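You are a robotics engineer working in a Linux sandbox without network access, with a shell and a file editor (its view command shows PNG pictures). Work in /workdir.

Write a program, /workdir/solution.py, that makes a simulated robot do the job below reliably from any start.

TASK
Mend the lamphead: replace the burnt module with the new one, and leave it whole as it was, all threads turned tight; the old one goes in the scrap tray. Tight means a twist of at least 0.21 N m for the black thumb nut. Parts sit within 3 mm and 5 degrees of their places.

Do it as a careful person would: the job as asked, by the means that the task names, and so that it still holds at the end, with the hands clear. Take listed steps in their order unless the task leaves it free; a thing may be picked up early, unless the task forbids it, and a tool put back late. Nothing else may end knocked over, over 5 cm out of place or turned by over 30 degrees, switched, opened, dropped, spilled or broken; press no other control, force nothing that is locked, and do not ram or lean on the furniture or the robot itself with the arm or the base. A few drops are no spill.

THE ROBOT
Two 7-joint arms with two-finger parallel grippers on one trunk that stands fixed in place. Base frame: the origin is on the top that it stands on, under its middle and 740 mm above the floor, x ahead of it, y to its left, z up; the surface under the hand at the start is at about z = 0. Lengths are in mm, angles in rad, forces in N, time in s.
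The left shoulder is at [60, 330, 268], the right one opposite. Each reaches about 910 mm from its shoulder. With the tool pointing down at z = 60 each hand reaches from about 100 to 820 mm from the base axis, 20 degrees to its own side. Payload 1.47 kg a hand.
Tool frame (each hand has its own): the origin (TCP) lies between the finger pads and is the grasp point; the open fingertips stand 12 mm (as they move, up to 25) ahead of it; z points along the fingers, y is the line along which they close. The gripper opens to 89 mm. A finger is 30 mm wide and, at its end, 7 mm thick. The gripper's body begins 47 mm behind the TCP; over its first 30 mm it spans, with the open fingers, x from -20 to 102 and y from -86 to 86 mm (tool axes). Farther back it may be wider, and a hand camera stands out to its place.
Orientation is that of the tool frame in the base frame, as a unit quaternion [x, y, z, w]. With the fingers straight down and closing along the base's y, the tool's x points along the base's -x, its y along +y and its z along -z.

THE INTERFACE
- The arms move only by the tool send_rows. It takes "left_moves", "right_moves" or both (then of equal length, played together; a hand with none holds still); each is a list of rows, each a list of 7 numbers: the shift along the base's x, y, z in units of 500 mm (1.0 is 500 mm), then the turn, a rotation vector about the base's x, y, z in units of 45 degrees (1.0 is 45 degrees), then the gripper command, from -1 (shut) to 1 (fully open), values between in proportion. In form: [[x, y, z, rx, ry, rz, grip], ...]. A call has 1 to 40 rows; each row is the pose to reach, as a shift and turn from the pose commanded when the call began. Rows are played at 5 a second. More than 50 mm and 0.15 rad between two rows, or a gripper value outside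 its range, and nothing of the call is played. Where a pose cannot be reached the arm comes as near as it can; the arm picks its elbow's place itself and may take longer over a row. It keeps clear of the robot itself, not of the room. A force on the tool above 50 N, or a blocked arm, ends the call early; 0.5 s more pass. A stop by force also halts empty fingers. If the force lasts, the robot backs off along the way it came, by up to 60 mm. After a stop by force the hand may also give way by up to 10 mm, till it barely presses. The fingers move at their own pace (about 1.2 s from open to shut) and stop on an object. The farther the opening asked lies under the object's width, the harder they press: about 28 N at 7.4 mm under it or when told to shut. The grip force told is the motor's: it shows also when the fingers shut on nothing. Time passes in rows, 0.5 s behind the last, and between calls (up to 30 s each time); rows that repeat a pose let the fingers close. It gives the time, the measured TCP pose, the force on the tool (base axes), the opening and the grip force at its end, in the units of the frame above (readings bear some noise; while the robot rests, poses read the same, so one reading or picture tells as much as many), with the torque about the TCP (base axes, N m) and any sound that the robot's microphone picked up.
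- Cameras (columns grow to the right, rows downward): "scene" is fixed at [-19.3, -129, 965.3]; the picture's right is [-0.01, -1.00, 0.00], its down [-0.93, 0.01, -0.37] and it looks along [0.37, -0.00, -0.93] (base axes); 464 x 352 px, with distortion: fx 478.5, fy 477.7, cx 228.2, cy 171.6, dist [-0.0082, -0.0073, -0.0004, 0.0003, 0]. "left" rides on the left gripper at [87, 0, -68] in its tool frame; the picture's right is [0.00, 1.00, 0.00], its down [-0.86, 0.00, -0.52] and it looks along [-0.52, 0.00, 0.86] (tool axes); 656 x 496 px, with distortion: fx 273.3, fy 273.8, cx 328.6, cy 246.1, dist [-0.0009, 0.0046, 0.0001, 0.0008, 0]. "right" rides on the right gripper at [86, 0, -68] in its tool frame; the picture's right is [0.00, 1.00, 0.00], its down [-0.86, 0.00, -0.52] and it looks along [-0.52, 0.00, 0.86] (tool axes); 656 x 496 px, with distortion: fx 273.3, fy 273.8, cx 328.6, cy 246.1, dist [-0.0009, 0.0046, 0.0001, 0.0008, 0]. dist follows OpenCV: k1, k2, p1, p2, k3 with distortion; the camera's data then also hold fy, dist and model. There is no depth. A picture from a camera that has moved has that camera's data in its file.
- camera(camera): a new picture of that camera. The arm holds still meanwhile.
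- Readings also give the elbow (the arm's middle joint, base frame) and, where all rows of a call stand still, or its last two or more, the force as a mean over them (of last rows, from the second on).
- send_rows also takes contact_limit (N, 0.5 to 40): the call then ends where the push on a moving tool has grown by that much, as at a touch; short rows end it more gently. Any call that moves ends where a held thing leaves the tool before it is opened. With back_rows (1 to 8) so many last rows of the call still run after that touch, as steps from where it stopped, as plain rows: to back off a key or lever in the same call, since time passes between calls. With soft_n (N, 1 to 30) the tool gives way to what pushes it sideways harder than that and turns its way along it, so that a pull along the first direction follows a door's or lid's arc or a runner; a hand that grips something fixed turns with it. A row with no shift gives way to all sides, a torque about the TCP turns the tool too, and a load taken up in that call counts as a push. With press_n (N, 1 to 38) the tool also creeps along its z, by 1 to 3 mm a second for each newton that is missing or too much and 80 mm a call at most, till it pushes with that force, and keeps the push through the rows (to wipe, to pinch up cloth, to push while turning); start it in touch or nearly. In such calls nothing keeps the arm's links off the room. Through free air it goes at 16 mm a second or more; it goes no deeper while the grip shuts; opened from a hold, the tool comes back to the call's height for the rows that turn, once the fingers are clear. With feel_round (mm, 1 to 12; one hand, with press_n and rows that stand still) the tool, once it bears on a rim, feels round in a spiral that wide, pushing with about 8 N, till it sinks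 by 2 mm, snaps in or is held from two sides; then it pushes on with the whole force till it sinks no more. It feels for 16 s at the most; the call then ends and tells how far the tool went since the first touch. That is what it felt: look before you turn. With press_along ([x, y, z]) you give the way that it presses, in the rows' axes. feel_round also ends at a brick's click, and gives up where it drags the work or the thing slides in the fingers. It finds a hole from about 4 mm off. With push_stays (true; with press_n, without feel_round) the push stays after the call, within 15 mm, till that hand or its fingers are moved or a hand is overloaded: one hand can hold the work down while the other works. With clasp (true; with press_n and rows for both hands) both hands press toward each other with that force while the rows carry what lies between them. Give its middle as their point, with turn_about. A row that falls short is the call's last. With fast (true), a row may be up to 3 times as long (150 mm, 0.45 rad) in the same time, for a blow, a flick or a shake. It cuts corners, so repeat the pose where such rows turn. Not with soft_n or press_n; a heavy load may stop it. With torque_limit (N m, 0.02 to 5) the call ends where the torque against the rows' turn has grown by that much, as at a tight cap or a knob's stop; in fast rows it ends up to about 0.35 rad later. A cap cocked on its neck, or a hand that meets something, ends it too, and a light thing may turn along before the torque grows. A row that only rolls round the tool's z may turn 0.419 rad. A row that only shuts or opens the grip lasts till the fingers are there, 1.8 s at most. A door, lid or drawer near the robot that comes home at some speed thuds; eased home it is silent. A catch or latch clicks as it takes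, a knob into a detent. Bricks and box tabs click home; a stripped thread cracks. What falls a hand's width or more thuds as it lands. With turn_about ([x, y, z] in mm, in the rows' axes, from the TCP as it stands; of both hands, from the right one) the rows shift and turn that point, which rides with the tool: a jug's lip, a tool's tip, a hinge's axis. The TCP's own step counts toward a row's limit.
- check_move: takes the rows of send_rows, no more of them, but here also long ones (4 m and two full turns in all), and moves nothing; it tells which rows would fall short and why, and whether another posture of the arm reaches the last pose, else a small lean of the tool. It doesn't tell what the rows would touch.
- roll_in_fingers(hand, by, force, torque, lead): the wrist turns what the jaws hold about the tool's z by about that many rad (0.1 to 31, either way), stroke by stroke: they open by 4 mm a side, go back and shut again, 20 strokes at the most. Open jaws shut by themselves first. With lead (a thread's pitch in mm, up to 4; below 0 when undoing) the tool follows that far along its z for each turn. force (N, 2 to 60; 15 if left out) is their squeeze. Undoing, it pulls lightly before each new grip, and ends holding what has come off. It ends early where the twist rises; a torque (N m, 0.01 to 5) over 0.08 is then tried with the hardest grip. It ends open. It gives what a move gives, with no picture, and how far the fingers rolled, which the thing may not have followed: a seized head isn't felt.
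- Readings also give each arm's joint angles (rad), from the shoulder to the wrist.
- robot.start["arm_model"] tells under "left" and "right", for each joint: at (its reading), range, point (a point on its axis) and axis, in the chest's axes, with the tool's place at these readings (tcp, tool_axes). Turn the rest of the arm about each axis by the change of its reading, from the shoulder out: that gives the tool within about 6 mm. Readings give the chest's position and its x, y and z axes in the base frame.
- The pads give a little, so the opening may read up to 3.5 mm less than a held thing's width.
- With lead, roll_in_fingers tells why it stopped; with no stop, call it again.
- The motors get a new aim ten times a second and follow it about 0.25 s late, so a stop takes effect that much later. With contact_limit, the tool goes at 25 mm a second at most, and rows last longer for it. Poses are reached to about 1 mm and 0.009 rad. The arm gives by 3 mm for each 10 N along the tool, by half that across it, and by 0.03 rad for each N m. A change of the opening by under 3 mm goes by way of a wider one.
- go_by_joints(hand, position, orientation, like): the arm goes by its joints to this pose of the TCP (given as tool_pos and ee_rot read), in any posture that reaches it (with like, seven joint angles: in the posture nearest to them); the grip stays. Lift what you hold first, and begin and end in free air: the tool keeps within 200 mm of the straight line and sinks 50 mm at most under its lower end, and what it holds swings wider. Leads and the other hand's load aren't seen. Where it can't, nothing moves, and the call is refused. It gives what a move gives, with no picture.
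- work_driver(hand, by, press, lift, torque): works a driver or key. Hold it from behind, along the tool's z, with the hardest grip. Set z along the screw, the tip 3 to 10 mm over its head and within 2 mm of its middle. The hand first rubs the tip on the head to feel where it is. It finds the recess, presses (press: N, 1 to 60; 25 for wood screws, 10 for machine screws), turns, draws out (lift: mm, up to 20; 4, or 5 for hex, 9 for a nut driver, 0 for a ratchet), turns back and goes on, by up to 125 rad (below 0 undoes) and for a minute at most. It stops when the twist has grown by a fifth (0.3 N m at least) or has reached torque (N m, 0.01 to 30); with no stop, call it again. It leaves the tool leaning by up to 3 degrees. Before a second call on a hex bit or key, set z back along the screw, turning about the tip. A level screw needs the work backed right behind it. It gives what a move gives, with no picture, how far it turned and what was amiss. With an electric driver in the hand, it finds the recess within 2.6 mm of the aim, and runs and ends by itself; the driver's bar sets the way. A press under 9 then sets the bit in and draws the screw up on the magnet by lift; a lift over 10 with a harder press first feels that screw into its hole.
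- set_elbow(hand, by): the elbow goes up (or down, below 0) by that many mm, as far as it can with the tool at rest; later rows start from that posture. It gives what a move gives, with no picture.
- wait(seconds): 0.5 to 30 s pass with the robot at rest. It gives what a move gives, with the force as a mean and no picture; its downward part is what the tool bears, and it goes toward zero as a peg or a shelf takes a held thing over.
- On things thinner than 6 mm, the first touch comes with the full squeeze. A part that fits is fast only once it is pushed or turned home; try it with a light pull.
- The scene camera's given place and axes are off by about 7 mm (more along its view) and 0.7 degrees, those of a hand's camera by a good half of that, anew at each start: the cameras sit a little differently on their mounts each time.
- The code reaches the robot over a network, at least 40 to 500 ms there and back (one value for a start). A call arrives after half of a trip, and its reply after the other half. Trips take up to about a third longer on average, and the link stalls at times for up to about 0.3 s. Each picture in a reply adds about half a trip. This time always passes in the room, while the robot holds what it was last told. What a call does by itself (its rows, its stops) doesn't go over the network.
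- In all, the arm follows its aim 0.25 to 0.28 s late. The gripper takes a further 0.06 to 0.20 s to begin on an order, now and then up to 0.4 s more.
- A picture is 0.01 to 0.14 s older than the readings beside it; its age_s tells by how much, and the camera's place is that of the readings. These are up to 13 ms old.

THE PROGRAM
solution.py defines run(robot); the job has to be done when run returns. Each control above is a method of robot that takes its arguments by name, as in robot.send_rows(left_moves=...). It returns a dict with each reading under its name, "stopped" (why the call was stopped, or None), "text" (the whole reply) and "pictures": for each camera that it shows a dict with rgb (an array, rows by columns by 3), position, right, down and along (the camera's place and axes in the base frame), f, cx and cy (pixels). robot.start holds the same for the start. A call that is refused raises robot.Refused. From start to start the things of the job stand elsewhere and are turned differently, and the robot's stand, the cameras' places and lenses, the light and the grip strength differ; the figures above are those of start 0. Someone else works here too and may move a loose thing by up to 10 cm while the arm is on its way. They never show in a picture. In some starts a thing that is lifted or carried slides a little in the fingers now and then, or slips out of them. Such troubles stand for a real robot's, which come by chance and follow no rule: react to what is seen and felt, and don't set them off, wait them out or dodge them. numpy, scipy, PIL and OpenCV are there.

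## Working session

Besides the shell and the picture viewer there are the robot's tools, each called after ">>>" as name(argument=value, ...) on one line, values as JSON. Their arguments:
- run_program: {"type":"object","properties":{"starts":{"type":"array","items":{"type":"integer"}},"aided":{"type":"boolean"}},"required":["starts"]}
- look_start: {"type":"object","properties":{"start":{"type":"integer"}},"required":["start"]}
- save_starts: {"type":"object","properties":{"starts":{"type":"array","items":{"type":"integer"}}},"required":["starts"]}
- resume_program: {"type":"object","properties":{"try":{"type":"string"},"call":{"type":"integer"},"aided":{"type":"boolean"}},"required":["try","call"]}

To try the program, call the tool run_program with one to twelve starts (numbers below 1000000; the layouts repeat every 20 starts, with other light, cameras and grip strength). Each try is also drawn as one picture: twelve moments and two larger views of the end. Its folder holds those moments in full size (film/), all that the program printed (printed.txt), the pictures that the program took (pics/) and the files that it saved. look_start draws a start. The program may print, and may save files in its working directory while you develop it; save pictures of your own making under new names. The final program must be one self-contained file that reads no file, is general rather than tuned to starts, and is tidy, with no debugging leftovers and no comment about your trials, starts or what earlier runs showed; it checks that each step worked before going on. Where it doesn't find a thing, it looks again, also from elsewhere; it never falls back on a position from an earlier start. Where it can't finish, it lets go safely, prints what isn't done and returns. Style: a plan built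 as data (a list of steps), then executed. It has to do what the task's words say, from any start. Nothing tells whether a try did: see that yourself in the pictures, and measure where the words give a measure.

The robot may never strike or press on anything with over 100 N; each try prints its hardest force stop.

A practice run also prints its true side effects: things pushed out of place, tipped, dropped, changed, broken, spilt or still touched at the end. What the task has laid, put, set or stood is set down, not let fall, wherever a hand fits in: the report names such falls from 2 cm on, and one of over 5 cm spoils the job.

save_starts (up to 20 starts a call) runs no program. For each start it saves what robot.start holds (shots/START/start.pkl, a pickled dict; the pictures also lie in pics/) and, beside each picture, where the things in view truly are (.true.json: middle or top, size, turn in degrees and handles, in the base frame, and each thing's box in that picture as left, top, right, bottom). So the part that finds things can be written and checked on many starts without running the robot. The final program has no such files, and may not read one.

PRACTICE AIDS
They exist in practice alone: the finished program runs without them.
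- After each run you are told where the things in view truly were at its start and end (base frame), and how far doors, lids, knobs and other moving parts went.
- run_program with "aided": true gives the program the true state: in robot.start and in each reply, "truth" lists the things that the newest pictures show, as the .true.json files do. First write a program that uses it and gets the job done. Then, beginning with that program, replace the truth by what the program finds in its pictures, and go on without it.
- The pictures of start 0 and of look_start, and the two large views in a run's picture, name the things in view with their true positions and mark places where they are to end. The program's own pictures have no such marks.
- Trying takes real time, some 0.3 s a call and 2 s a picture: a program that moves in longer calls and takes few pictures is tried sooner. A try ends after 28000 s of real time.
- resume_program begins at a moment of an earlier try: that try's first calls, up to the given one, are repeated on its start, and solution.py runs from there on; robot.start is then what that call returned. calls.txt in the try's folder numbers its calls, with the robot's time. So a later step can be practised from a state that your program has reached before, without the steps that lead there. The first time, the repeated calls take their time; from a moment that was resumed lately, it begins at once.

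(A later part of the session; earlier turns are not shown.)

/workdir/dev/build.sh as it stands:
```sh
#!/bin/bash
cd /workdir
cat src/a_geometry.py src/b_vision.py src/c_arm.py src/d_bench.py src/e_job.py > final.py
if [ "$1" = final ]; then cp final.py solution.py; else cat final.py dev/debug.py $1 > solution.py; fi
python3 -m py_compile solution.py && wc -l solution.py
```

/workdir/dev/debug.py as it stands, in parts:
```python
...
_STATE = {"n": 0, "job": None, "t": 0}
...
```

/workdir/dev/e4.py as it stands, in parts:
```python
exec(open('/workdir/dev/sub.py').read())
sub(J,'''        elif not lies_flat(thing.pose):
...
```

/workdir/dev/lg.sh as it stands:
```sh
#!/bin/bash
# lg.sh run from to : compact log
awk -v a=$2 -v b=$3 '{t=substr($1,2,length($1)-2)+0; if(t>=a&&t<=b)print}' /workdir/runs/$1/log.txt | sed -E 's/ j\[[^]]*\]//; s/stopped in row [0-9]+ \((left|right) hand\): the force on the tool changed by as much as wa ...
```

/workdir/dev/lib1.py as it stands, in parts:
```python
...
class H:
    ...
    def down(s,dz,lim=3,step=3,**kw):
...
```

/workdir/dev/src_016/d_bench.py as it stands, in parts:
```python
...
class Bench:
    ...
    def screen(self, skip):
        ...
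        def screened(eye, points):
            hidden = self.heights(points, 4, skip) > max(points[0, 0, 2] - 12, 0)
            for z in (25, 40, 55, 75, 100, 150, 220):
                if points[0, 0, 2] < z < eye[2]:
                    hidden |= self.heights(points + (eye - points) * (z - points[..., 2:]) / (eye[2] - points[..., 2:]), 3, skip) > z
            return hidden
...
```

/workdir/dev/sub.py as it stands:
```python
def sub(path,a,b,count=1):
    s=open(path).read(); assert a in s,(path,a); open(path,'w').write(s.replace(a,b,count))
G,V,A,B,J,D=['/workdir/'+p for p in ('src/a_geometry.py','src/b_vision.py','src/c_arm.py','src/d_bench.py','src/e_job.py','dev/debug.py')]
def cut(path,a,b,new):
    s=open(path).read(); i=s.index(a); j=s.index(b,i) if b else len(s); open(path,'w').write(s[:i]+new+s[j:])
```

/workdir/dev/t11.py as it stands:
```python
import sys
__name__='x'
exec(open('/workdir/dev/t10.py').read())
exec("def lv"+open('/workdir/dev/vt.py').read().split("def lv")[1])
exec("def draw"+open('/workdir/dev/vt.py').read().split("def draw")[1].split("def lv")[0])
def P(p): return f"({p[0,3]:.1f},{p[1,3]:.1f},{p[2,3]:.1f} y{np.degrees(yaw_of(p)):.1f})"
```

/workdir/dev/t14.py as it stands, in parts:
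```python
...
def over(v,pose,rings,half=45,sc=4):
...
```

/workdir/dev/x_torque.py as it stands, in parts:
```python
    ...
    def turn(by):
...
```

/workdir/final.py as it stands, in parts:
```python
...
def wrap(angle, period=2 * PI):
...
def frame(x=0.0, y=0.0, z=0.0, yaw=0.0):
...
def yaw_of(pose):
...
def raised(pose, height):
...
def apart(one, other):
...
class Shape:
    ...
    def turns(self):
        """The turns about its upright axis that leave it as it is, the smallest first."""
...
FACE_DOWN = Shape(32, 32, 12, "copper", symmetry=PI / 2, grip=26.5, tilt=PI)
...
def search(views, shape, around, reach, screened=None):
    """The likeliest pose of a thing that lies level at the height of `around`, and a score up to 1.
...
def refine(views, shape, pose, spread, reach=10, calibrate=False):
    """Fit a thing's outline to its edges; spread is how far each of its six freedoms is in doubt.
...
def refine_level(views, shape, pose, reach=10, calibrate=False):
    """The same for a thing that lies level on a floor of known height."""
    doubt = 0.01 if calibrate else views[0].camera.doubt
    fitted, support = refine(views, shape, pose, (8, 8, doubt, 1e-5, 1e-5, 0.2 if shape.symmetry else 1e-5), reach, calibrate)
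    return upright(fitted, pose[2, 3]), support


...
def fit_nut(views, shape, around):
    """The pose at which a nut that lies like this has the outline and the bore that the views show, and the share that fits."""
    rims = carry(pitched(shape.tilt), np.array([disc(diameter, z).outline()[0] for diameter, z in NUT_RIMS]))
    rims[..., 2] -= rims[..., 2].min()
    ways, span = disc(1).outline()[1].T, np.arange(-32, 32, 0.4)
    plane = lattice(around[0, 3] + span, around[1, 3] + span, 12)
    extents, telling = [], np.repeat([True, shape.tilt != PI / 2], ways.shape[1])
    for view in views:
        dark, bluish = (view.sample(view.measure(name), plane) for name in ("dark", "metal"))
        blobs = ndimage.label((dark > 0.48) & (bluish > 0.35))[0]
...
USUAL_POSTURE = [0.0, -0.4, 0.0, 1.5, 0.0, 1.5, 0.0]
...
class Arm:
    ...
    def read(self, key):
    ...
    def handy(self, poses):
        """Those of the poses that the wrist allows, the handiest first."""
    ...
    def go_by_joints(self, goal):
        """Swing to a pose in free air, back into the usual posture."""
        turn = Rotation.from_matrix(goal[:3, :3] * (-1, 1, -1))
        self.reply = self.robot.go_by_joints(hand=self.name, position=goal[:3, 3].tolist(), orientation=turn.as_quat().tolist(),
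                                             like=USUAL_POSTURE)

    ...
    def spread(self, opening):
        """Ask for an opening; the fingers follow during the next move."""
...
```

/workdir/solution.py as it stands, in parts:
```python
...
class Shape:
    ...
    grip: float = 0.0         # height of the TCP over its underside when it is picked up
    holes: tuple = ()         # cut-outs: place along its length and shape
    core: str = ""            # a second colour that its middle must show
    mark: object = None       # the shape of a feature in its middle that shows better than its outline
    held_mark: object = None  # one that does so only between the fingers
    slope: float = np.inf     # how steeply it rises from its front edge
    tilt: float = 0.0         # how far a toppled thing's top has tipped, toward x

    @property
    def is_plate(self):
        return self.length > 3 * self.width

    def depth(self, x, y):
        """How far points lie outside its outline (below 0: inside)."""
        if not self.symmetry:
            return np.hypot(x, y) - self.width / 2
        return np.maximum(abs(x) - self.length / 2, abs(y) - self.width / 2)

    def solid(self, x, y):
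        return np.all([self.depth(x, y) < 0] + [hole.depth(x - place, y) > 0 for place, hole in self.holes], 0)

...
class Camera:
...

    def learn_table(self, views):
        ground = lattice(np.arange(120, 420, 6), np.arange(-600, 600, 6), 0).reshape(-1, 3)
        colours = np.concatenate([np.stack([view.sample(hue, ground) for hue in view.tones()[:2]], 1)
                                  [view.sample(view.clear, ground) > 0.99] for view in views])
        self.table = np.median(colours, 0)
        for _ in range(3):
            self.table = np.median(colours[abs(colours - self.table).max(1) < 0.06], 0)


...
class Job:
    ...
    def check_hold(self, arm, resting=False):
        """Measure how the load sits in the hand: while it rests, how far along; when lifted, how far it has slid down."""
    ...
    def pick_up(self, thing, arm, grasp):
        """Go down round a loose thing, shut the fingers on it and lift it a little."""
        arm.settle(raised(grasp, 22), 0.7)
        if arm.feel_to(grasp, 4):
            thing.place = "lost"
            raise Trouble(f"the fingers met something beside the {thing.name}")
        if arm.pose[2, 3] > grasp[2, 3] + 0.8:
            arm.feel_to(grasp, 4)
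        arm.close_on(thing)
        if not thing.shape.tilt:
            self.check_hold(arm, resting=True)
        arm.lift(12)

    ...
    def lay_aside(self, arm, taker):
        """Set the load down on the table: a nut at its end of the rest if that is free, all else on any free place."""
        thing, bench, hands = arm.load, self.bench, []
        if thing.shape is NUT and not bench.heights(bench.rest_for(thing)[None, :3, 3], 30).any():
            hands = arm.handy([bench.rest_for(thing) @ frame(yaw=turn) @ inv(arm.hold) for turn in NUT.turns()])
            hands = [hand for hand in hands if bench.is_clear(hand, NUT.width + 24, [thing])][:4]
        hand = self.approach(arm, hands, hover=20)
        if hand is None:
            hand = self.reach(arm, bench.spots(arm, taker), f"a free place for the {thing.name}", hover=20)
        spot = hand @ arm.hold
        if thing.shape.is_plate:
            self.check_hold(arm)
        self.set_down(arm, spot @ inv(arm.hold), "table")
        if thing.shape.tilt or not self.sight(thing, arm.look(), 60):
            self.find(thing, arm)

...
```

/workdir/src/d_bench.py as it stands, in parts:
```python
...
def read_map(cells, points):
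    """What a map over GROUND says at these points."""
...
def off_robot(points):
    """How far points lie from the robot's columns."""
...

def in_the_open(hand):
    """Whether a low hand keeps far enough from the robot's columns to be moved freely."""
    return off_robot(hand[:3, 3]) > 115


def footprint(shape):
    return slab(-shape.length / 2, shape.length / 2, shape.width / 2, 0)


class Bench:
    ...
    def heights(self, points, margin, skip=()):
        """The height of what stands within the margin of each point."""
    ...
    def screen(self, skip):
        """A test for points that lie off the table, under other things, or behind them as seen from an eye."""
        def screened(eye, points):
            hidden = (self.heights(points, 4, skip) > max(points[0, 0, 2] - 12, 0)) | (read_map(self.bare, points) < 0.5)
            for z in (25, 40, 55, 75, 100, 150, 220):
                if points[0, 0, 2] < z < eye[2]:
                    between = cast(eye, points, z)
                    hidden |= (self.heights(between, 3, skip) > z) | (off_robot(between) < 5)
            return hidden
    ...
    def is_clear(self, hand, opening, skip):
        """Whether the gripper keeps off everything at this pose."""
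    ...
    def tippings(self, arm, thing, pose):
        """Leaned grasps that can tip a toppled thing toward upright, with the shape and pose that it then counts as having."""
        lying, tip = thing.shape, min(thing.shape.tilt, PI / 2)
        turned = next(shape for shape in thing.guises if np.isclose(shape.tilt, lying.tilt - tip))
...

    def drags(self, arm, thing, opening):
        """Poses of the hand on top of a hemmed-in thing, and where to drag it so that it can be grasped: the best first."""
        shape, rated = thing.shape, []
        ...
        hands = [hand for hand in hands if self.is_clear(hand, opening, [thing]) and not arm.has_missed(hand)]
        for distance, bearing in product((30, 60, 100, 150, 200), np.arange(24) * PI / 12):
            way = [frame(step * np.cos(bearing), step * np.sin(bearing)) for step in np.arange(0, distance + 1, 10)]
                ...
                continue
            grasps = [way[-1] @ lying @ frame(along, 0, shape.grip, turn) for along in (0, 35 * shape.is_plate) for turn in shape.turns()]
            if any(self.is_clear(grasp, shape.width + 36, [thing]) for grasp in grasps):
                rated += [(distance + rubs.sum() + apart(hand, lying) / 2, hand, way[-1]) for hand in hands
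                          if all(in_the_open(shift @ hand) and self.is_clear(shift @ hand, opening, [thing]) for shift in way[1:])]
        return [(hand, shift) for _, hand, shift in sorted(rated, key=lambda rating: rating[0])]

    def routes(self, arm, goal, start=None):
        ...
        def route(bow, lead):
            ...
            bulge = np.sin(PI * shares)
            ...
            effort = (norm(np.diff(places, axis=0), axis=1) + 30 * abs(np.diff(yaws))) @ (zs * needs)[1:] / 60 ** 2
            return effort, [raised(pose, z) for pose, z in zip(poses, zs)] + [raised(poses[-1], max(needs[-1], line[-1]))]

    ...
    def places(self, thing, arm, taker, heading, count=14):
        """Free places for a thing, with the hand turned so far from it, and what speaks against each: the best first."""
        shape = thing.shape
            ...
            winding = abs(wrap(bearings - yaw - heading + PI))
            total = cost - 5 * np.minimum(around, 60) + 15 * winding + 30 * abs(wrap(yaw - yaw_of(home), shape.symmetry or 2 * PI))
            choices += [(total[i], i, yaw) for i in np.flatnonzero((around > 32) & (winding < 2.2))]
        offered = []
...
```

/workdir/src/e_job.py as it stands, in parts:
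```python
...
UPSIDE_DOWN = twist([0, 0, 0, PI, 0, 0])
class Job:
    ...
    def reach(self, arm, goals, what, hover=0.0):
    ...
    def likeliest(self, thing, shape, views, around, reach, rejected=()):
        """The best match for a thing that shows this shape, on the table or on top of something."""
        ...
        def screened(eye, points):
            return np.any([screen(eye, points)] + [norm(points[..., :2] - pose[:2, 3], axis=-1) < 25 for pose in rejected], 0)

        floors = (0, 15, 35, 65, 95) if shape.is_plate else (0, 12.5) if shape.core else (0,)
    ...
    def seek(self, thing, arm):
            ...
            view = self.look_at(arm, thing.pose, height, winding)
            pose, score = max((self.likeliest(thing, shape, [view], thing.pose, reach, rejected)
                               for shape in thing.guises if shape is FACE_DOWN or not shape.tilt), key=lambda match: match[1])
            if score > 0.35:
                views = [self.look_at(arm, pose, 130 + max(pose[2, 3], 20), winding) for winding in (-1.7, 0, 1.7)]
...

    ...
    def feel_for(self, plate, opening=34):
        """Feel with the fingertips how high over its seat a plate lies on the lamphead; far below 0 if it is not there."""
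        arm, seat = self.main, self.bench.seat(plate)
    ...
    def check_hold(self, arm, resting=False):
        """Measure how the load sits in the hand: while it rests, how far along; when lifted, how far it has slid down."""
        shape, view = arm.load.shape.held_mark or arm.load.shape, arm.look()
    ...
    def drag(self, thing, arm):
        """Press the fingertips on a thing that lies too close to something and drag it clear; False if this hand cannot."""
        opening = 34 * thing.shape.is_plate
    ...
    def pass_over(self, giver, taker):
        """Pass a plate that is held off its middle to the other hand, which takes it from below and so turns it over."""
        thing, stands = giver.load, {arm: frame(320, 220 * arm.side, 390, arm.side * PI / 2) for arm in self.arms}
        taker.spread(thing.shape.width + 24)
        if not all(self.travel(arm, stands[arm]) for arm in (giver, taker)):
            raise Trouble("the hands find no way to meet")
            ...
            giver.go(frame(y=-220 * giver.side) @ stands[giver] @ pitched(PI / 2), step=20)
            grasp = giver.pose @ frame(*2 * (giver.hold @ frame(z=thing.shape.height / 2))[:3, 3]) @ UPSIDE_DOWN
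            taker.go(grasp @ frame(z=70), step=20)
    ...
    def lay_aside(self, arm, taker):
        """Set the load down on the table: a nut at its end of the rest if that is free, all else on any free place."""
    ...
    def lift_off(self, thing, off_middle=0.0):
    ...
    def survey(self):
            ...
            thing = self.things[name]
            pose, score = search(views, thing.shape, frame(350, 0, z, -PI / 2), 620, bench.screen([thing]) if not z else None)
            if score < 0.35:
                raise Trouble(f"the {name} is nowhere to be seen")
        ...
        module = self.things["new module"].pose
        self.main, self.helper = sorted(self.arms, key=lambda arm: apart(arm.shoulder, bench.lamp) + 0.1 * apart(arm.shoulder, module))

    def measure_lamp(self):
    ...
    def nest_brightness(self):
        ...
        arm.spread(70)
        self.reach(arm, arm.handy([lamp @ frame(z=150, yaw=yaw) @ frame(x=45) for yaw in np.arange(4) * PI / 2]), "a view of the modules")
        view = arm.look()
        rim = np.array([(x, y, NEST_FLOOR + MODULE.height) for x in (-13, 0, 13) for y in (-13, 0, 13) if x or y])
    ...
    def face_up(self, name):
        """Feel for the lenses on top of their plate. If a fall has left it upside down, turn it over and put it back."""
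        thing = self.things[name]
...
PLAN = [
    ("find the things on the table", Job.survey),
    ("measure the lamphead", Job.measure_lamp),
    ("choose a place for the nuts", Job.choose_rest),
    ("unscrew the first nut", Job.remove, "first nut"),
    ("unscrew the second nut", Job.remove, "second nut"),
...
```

```bash
cd /workdir; cat > dev/e5.py <<'E'
exec(open('/workdir/dev/sub.py').read())
sub(V,'''    fitted, support = refine(views, shape, pose, (8, 8, doubt, 1e-5, 1e-5, 0.2 if shape.symmetry else 1e-5), reach, calibrate)
''','''    spread = (8, 8, doubt, 1e-5, 1e-5, 0.2 if shape.symmetry else 1e-5)
    fitted, support = refine(views, shape, pose, spread, reach, calibrate)
''')
sub(V,'The pose at which a nut that lies like this has the outline and the bore that the views show, and the share that fits.','The pose at which a nut that lies like this has the outline and bore seen, and the share that fits.')
sub(A,'''position=goal[:3, 3].tolist(), orientation=turn.as_quat().tolist(),
                                             like=USUAL_POSTURE)''','''position=goal[:3, 3].tolist(),
                                             orientation=turn.as_quat().tolist(), like=USUAL_POSTURE)''')
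sub(B,'''            hidden = (self.heights(points, 4, skip) > max(points[0, 0, 2] - 12, 0)) | (read_map(self.bare, points) < 0.5)
''','''            hidden = self.heights(points, 4, skip) > max(points[0, 0, 2] - 12, 0)
            hidden |= read_map(self.bare, points) < 0.5
''')
sub(B,'Leaned grasps that can tip a toppled thing toward upright, with the shape and pose that it then counts as having.','Leaned grasps that tip a toppled thing toward upright, with the shape and pose that it then counts as.')
sub(B,'Poses of the hand on top of a hemmed-in thing, and where to drag it so that it can be grasped: the best first.','Poses of the hand on top of a hemmed-in thing, and shifts that drag it clear: the best first.')
sub(B,'''            grasps = [way[-1] @ lying @ frame(along, 0, shape.grip, turn) for along in (0, 35 * shape.is_plate) for turn in shape.turns()]
            if any(self.is_clear(grasp, shape.width + 36, [thing]) for grasp in grasps):
                rated += [(distance + rubs.sum() + apart(hand, lying) / 2, hand, way[-1]) for hand in hands
                          if all(in_the_open(shift @ hand) and self.is_clear(shift @ hand, opening, [thing]) for shift in way[1:])]
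''','''            if any(self.is_clear(way[-1] @ grasp, shape.width + 36, [thing]) for grasp in grasps):
                rated += [(distance + rubs.sum() + apart(hand, lying) / 2, hand, way[-1]) for hand in hands
                          if all(is_free(shift @ hand) for shift in way[1:])]
''')
sub(B,'''        for distance, bearing in product((30''','''        grasps = [lying @ frame(along, 0, shape.grip, turn)
                  for along in (0, 35 * shape.is_plate) for turn in shape.turns()]

        def is_free(hand):
            return off_robot(hand[:3, 3]) > 115 and self.is_clear(hand, opening, [thing])

        for distance, bearing in product((30''')
cut(B,'def in_the_open(hand):','def footprint(shape):','')
sub(B,'''            return effort, [raised(pose, z) for pose, z in zip(poses, zs)] + [raised(poses[-1], max(needs[-1], line[-1]))]''','''            end = raised(poses[-1], max(needs[-1], line[-1]))
            return effort, [raised(pose, z) for pose, z in zip(poses, zs)] + [end]''')
sub(B,'Free places for a thing, with the hand turned so far from it, and what speaks against each: the best first.','Free places for a thing, with the hand turned so far from it, and the cost of each: the best first.')
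sub(B,'''            total = cost - 5 * np.minimum(around, 60) + 15 * winding + 30 * abs(wrap(yaw - yaw_of(home), shape.symmetry or 2 * PI))
''','''            turn = abs(wrap(yaw - yaw_of(home), shape.symmetry or 2 * PI))
            total = cost - 5 * np.minimum(around, 60) + 15 * winding + 30 * turn
''')
sub(J,'''            return np.any([screen(eye, points)] + [norm(points[..., :2] - pose[:2, 3], axis=-1) < 25 for pose in rejected], 0)
''','''            ruled_out = [norm(points[..., :2] - pose[:2, 3], axis=-1) < 25 for pose in rejected]
            return np.any([screen(eye, points), *ruled_out], 0)
''')
sub(J,'''            pose, score = max((self.likeliest(thing, shape, [view], thing.pose, reach, rejected)
                               for shape in thing.guises if shape is FACE_DOWN or not shape.tilt), key=lambda match: match[1])
''','''            matches = [self.likeliest(thing, shape, [view], thing.pose, reach, rejected)
                       for shape in thing.guises if shape is FACE_DOWN or not shape.tilt]
            pose, score = max(matches, key=lambda match: match[1])
''')
sub(J,'Feel with the fingertips how high over its seat a plate lies on the lamphead; far below 0 if it is not there.','Feel how high over its seat a plate lies on the lamphead; far below 0 if it is not there.')
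sub(J,'Measure how the load sits in the hand: while it rests, how far along; when lifted, how far it has slid down.','Measure how the load sits in the hand: while it rests, how far along; when lifted, how far down.')
sub(J,'Press the fingertips on a thing that lies too close to something and drag it clear; False if this hand cannot.','Press the fingertips on a hemmed-in thing and drag it clear; False where this hand cannot.')
sub(J,'Pass a plate that is held off its middle to the other hand, which takes it from below and so turns it over.','Turn a plate over: it is held off its middle, and the other hand takes it from the far face.')
sub(J,'''            pose, score = search(views, thing.shape, frame(350, 0, z, -PI / 2), 620, bench.screen([thing]) if not z else None)
''','''            screen = None if z else bench.screen([thing])
            pose, score = search(views, thing.shape, frame(350, 0, z, -PI / 2), 620, screen)
''')
sub(J,'''        self.main, self.helper = sorted(self.arms, key=lambda arm: apart(arm.shoulder, bench.lamp) + 0.1 * apart(arm.shoulder, module))''','''        self.main, self.helper = sorted(
            self.arms, key=lambda arm: apart(arm.shoulder, bench.lamp) + 0.1 * apart(arm.shoulder, module))''')
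sub(J,'''        self.reach(arm, arm.handy([lamp @ frame(z=150, yaw=yaw) @ frame(x=45) for yaw in np.arange(4) * PI / 2]), "a view of the modules")
''','''        stands = [lamp @ frame(z=150, yaw=yaw) @ frame(x=45) for yaw in np.arange(4) * PI / 2]
        self.reach(arm, arm.handy(stands), "a view of the modules")
''')
sub(J,'Feel for the lenses on top of their plate. If a fall has left it upside down, turn it over and put it back.','Feel for the lenses on top of their plate. If a fall has left it upside down, turn it over.')
sub(J,'''frame(*2 * (giver.hold @ frame(z=thing.shape.height / 2))[:3, 3]) @ UPSIDE_DOWN''','''frame(*(2 * middle)) @ UPSIDE_DOWN''')
sub(J,'''        taker.spread(thing.shape.width + 24)
        if not all(''','''        middle = (giver.hold @ frame(z=thing.shape.height / 2))[:3, 3]
        taker.spread(thing.shape.width + 24)
        if not all(''')
E
python3 dev/e5.py; dev/build.sh final; awk 'length>120{print FILENAME":"FNR": "$0}' src/*.py; python3 dev/lint.py; python3 dev/t24.py | grep -v True_ | grep -v False_ | cut -c1-120; cat > dev/x_flip2.py <<'E'

def _flip(job):
    t = job.things["lens plate"]
    if not _STATE.get("flipped"):
        job.lift_off(t, 23); job.pass_over(job.main, job.helper); _STATE["flipped"] = 1
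        job.lay_aside(job.helper, job.main)
PLAN[6:] = [("flip", _flip)] + [p for p in PLAN if p[1] is Job.face_up]
E
dev/build.sh dev/x_flip2.py
```

```text
1728 solution.py
unused def run
[0, 1, 2, 3, 4, 5, 6, 7, 8, 9, 13, 14]
9 lamp (300.0,-200.0,0.0 y-90.0) leaflet (557.8,-308.2,0.0 y-86.0)
9 lens plate left 11 [('(428.6,-283.6,36.8 y2.0)', [-16.0, -58.0]), ('(409.5,-311.3,36.8 y2.0)', [-16.0, -58.0])] 0.6s
9 lens plate right 1 [('(404.5,-167.4,36.8 y2.0)', [-16.0, -58.0])] 0.3s
1 lamp (200.0,-50.0,0.0 y-90.0) leaflet (407.9,-136.6,0.0 y-88.0)
1 lens plate left 0 [] 0.2s
1 lens plate right 0 [] 0.2s
4 lamp (300.0,-200.0,0.0 y-90.0) leaflet (584.2,-282.0,0.0 y-106.0)
4 reflector left 19 [('(247.0,-213.0,41.8 y0.0)', [-16.0, -58.0]), ('(247.0,-186.0,41.8 y-180.0)', [-30.0, -52.0])] 1.0s
4 reflector right 12 [('(247.0,-213.0,41.8 y0.0)', [-16.0, -58.0]), ('(247.0,-186.0,41.8 y-180.0)', [-30.0, -52.0])] 0.8
8 lamp (200.0,-150.0,0.0 y-90.0) leaflet (528.0,-90.0,0.0 y-90.0)
8 hood left 227 [('(294.0,-163.0,43.8 y-180.0)', [60.0, 0.0]), ('(274.0,-163.0,43.8 y-180.0)', [60.0, 0.0])] 3.8s
8 hood right 227 [('(294.0,-163.0,43.8 y-180.0)', [60.0, 0.0]), ('(274.0,-163.0,43.8 y-180.0)', [60.0, 0.0])] 3.9s
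1818 solution.py
```

>>> run_program(starts=[1,2,7], aided=true)

```text
start 1: the program ran to its end; ended at 1049 s after 355 calls; force stops 0; side effects: none; picture: runs/037_start1/film.png
truly, at the start (base frame, mm): module middle [200.0, -6.0, 51.0], turned -90.0 degrees; module middle [200.0, -50.0, 51.0], turned -90.0 degrees; module middle [162.0, -257.0, 6.0], turned 21.0 degrees; reflector block middle [200.0, -50.0, 64.0], turned -90.0 degrees; lens plate middle [200.0, -50.0, 77.0], turned -90.0 degrees; lamp hood middle [200.0, -50.0, 84.0], turned -90.0 degrees; black thumb nut middle [200.0, 30.0, 99.0], turned -90.0 degrees; black thumb nut middle [200.0, -130.0, 99.0], turned -90.0 degrees; burnt module middle [200.0, -94.0, 51.0], turned -90.0 degrees; scrap top [320.0, 220.0, 4.0], turned -90.0 degrees; lamphead leaflet middle [404.0, -137.0, 133.0], turned -86.0 degrees; scrap tray middle [320.0, 220.0, 15.0], turned -90.0 degrees
truly, at the end (base frame, mm): module middle [200.0, -6.0, 51.0], turned -90.0 degrees; module middle [200.0, -50.0, 51.0], turned -90.0 degrees; module middle [162.0, -257.0, 6.0], turned 21.0 degrees; reflector block middle [200.0, -50.0, 64.0], turned -90.0 degrees; lens plate middle [200.0, -50.0, 77.0], turned -90.0 degrees; lamp hood middle [300.0, -500.0, 6.0], turned 150.0 degrees; black thumb nut middle [218.0, -623.0, 9.0], turned 135.0 degrees; burnt module middle [200.0, -94.0, 51.0], turned -90.0 degrees; scrap top [320.0, 220.0, 4.0], turned -90.0 degrees; lamphead leaflet middle [404.0, -137.0, 133.0], turned -86.0 degrees; scrap tray middle [320.0, 220.0, 15.0], turned -90.0 degrees
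[734] flip: the lens plate met something on the way down
[900] check that the lenses point up: the lens plate lay upside down and has been turned over
Done: the lamphead is mended, both nuts are tight and the burnt module is in the scrap tray.

start 2: the program ran to its end; ended at 1006 s after 331 calls; force stops 0; side effects: none; picture: runs/037_start2/film.png
truly, at the start (base frame, mm): module middle [250.0, 144.0, 51.0], turned -90.0 degrees; module middle [250.0, 100.0, 51.0], turned -90.0 degrees; module middle [352.0, -165.0, 6.0], turned 109.0 degrees; reflector block middle [250.0, 100.0, 64.0], turned -90.0 degrees; lens plate middle [250.0, 100.0, 77.0], turned -90.0 degrees; lamp hood middle [250.0, 100.0, 84.0], turned -90.0 degrees; black thumb nut middle [250.0, 180.0, 99.0], turned -90.0 degrees; black thumb nut middle [250.0, 20.0, 99.0], turned -90.0 degrees; burnt module middle [250.0, 56.0, 51.0], turned -90.0 degrees; scrap top [366.0, 32.0, 4.0], turned -112.0 degrees; lamphead leaflet middle [570.0, 45.0, 133.0], turned -94.0 degrees; scrap tray middle [366.0, 32.0, 15.0], turned -112.0 degrees
truly, at the end (base frame, mm): module middle [250.0, 144.0, 51.0], turned -90.0 degrees; module middle [250.0, 100.0, 51.0], turned -90.0 degrees; module middle [352.0, -165.0, 6.0], turned 109.0 degrees; reflector block middle [250.0, 100.0, 64.0], turned -90.0 degrees; lens plate middle [250.0, 100.0, 77.0], turned -90.0 degrees; lamp hood middle [460.0, 460.0, 6.0], turned -59.0 degrees; black thumb nut middle [382.0, 180.0, 9.0], turned 45.0 degrees; black thumb nut middle [380.0, 340.0, 9.0], turned 145.0 degrees; burnt module middle [250.0, 56.0, 51.0], turned -90.0 degrees; scrap top [366.0, 32.0, 4.0], turned -112.0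 degrees; scrap tray middle [366.0, 32.0, 15.0], turned -112.0 degrees; lamphead leaflet middle [570.0, 45.0, 133.0], turned -94.0 degrees
[890] check that the lenses point up: the lens plate lay upside down and has been turned over
Done: the lamphead is mended, both nuts are tight and the burnt module is in the scrap tray.

start 7: the program ran to its end; ended at 1038 s after 319 calls; force stops 0; side effects: none; picture: runs/037_start7/film.png
truly, at the start (base frame, mm): module middle [200.0, -6.0, 51.0], turned -90.0 degrees; module middle [200.0, -50.0, 51.0], turned -90.0 degrees; module middle [260.0, -264.0, 6.0], turned -67.0 degrees; reflector block middle [200.0, -50.0, 64.0], turned -90.0 degrees; lens plate middle [200.0, -50.0, 77.0], turned -90.0 degrees; lamp hood middle [200.0, -50.0, 84.0], turned -90.0 degrees; black thumb nut middle [200.0, 30.0, 99.0], turned -90.0 degrees; black thumb nut middle [200.0, -130.0, 99.0], turned -90.0 degrees; burnt module middle [200.0, -94.0, 51.0], turned -90.0 degrees; scrap top [320.0, 220.0, 4.0], turned -90.0 degrees; lamphead leaflet middle [499.0, -95.0, 133.0], turned -77.0 degrees; scrap tray middle [320.0, 220.0, 15.0], turned -90.0 degrees
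truly, at the end (base frame, mm): module middle [200.0, -6.0, 51.0], turned -90.0 degrees; module middle [200.0, -50.0, 51.0], turned -90.0 degrees; module middle [260.0, -264.0, 6.0], turned -67.0 degrees; reflector block middle [200.0, -50.0, 64.0], turned -90.0 degrees; lens plate middle [200.0, -49.0, 77.0], turned -90.0 degrees; lamp hood middle [419.0, -519.0, 6.0], turned -150.0 degrees; black thumb nut middle [361.0, -420.0, 9.0], turned -165.0 degrees; black thumb nut middle [361.0, -261.0, 9.0], turned 131.0 degrees; burnt module middle [200.0, -94.0, 51.0], turned -90.0 degrees; lamphead leaflet middle [499.0, -95.0, 133.0], turned -77.0 degrees; scrap tray middle [320.0, 220.0, 15.0], turned -90.0 degrees
[907] check that the lenses point up: the lens plate lay upside down and has been turned over
Done: the lamphead is mended, both nuts are tight and the burnt module is in the scrap tray.
```

```bash
cd /workdir; dev/lg.sh 037_start1 690 752 200 | grep -v search; grep -h "check_hold" runs/037_start[27]/log.txt | cut -c1-120 | tail -22
```

```text
[690] move (318.5,60.2,435.1 y90.0 l-0.2,90.0) -> None  @(318.9,60.5,434.9 y90.1 l0.1,90.2) op74.0 F[0.1, -0.1, 0.9]
[693] move (318.6,20.2,435.1 y90.0 l-0.2,90.0) -> None  @(318.5,19.5,435.7 y89.8 l-0.5,89.8) op74.0 F[0.3, 0, -0.2]
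[695] set_fingers 0 -> None  @(318.3,19.5,435.6 y89.7 l-0.5,89.9) op49.7 F[0, -2.1, 0.4]
[696] set_fingers 64 -> None  @(318.8,-0.8,389.2 y-89.8 l0.4,90.0) op63.7 F[-0.6, 0, 0.2]
[700] move (320,-220,390.0 y-90.0) -> None  @(319.1,-218.8,389.8 y-90.0 l-0.2,0.0) op63.7 F[0.1, 0.9, 0.5]
[704] move (320,220,390.0 y90.0) -> None  @(320.8,221.7,390.0 y90.0 l-0.2,0.5) op50.2 F[0, -0.5, 0.1]
[717] move (330,-600,380.0 y90.0) -> None  @(329.5,-599,378.6 y90.0 l-0.3,-0.0) op63.7 F[-0.4, -1.1, 0.6]
[730] move (440,243.7,59.2 y-90.0 l0.1,-0.3) -> None  @(439.3,243.2,59.8 y-90.0 l-0.1,-0.4) op50.2 F[0.8, 0.6, -0.3]
[730] look 25 (439.3,243.2,59.8 y-90.0 l-0.1,-0.4) lens plate[439, 219, 45]y-90.0t178 scrap tray[320, 220, 15]y-90.0t0
[730] refine [view25] glass (439.3,219.5,45.7 y-90.0 l-0.2,-0.1) . -> [(439.3,217.9,42.1 y-90.0 l-0.2,-9.3) 0.71] 
[730] refine [view25] glass (439.3,219.5,35.7 y-90.0 l-0.2,-0.1) . -> [(439.3,217.7,41.5 y-90.0 l-0.2,-9.3) 0.69] 
[730] check_hold . -> True  hold(25.2,-0,-17.9 y-0.0 l-0.1,-8.9)
[732] move (440,242.1,59.8 y-90.0 l0.1,8.9) -> None  @(440.9,242.5,59.4 y-90.0 l0.5,8.8) op50.2 F[-0.7, -0.7, -0.1]
[734] move (440,242.1,32.6 y-90.0 l0.1,8.9) -> TOUCH  @(439.5,240.6,38.1 y-90.2 l0.1,8.7) op50.2 F[0, -0.4, 0.3]
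[734] !!!!! flip the lens plate met something on the way down
[734] ===== free the hands
[736] move (439.5,240.6,63.1 y-90.2 l0.1,8.7) -> None  @(440.4,241,61.6 y-90.2 l0.1,8.8) op50.2 F[0.3, 0, -0.7]
[741] move (560,202.1,61.2 y-90.0 l0.1,8.9) -> None  @(558.2,201.2,62.1 y-89.7 l0,8.9) op50.2 F[0.7, -0.1, -0.9]
[741] look 26 (558.2,201.2,62.1 y-89.7 l0,8.9) lens plate[558, 179, 44]y-90.0t169
[741] refine [view26] glass (558.3,179.1,40.6 y-89.7 l-0.1,0.0) . -> [(558.3,179.1,43.2 y-89.7 l-0.1,-1.3) 0.54] 
[741] refine [view26] glass (558.3,179.1,30.6 y-89.7 l-0.1,0.0) . -> [(558.3,181.1,26.0 y-89.7 l-0.1,11.3) 1.00] 
[741] check_hold . -> True  hold(25.5,-0,-32.5 y-0.1 l-0.1,2.4)
[742] move (559.9,206.8,62.1 y-89.9 l0.1,-2.4) -> None  @(560.1,207.2,63.4 y-90.3 l0,-2.1) op50.2 F[-0.3, -0.5, -0.8]
[745] move (559.9,206.8,38.4 y-89.9 l0.1,-2.4) -> None  @(560.6,208.1,37.7 y-89.8 l0.3,-2.4) op50.2 F[-0.3, -0.1, 0.4]
[747] move (559.9,206.8,27.4 y-89.9 l0.1,-2.4) -> None  @(560.3,205.8,27.4 y-89.8 l-0.1,-2.7) op50.2 F[-0.2, 0, 0.2]
[749] set_fingers 64 -> None  @(560.1,205.7,27.4 y-89.8 l-0.1,-2.7) op63.9 F[0.2, 0.8, -0.4]
[750] move (560.1,205.7,79.4 y-89.8 l-0.1,-2.7) -> None  @(560.4,206.2,80.0 y-89.8 l-0,-2.8) op63.9 F[0.6, -1.2, -0.2]
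[750] look 27 (560.4,206.2,80.0 y-89.8 l-0,-2.8) lens plate[560, 182, 7]y-90.0t180
[750] refine [view27] glass (555,179.5,0.0 y-90.3) . 10 False -> [(555.8,183.6,2.9 y-90.0) 1.00] 
[750] sight . lens plate view27 60 -> True (555.8,183.6,0.0 y-90.0)glass tilt0.0
[750] ===== flip
[750] ===== check that the lenses point up
[714] check_hold . right -> True  hold(28.8,0.0,-29.3 y180.0 l-0.3,-0.5)
[750] check_hold . left -> True  hold(1.5,0.0,-28.7 y-60.3 l-0.2,0.2)
[779] check_hold . left -> True  hold(-3.9,-0.1,-18.1 y179.8 l0.0,0.3)
[788] check_hold . left -> True  hold(-4.0,-0.1,-19.7 y179.6 l0.0,-0.4)
[796] check_hold . left -> True  hold(-4.0,-0.1,-13.8 y179.8 l0.2,-0.1)
[809] check_hold . left -> True  hold(-3.6,-0.1,-14.5 y179.6 l0.2,0.1)
[910] check_hold . right -> True  hold(23.9,0.3,-31.1 y179.8 l-1.0,0.3)
[948] check_hold . left -> True  hold(0.1,-0.1,-22.9 y179.8 l0.2,0.3)
[957] check_hold . left -> True  hold(-0.0,-0.2,-24.3 y179.6 l0.1,-0.3)
[965] check_hold . left -> True  hold(0.2,-0.0,-12.1 y-180.0 l-0.1,0.6)
[978] check_hold . left -> True  hold(0.5,-0.0,-11.9 y179.9 l-0.1,1.1)
[638] check_hold . right -> True  hold(1.2,0.0,-13.4 y-0.0 l0.0,-0.0)
[736] check_hold . left -> True  hold(22.1,0.1,-16.5 y-0.1 l0.3,1.8)
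[780] check_hold . right -> True  hold(-4.5,0.0,-18.5 y180.0 l0.0,0.0)
[786] check_hold . right -> True  hold(-4.6,0.1,-18.0 y180.0 l-0.0,0.3)
[795] check_hold . right -> True  hold(-4.4,0.1,-14.0 y180.0 l-0.2,0.1)
[809] check_hold . right -> True  hold(-4.4,0.1,-13.6 y179.9 l-0.2,0.0)
[928] check_hold . left -> True  hold(23.5,0.2,-16.1 y-0.0 l0.0,1.8)
[974] check_hold . right -> True  hold(-0.4,0.0,-23.1 y-179.8 l0.0,-0.5)
[980] check_hold . right -> True  hold(-0.4,0.0,-22.9 y-179.7 l-0.0,-0.3)
[988] check_hold . right -> True  hold(-0.7,0.1,-14.1 y-179.9 l-0.4,0.1)
[1002] check_hold . right -> True  hold(-0.7,0.1,-13.8 y-179.8 l-0.4,-0.0)
```

```bash
cd /workdir; cat > dev/e6.py <<'E'
exec(open('/workdir/dev/sub.py').read())
sub(J,'''        if not thing.shape.tilt:
            self.check_hold(arm, resting=True)''','''        if arm.camera.is_calibrated and not thing.shape.tilt:
            self.check_hold(arm, resting=True)''')
sub(J,'''        if thing.shape.is_plate:
            self.check_hold(arm)
        self.set_down''','''        if arm.camera.is_calibrated and thing.shape.is_plate:
            self.check_hold(arm)
        self.set_down''')
sub(V,'''    def learn_table(self, views):''','''    @property
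    def is_calibrated(self):
        return self.doubt < 1

    def learn_table(self, views):''')
E
python3 dev/e6.py; dev/build.sh final; python3 dev/lint.py; rm -rf dev/src_038; cp -r src dev/src_038; grep -c "development logging" solution.py; df -h /workdir | tail -1
```

```text
1732 solution.py
unused def run
0
/dev/vda        252G  8.0G   74G  10% /
```

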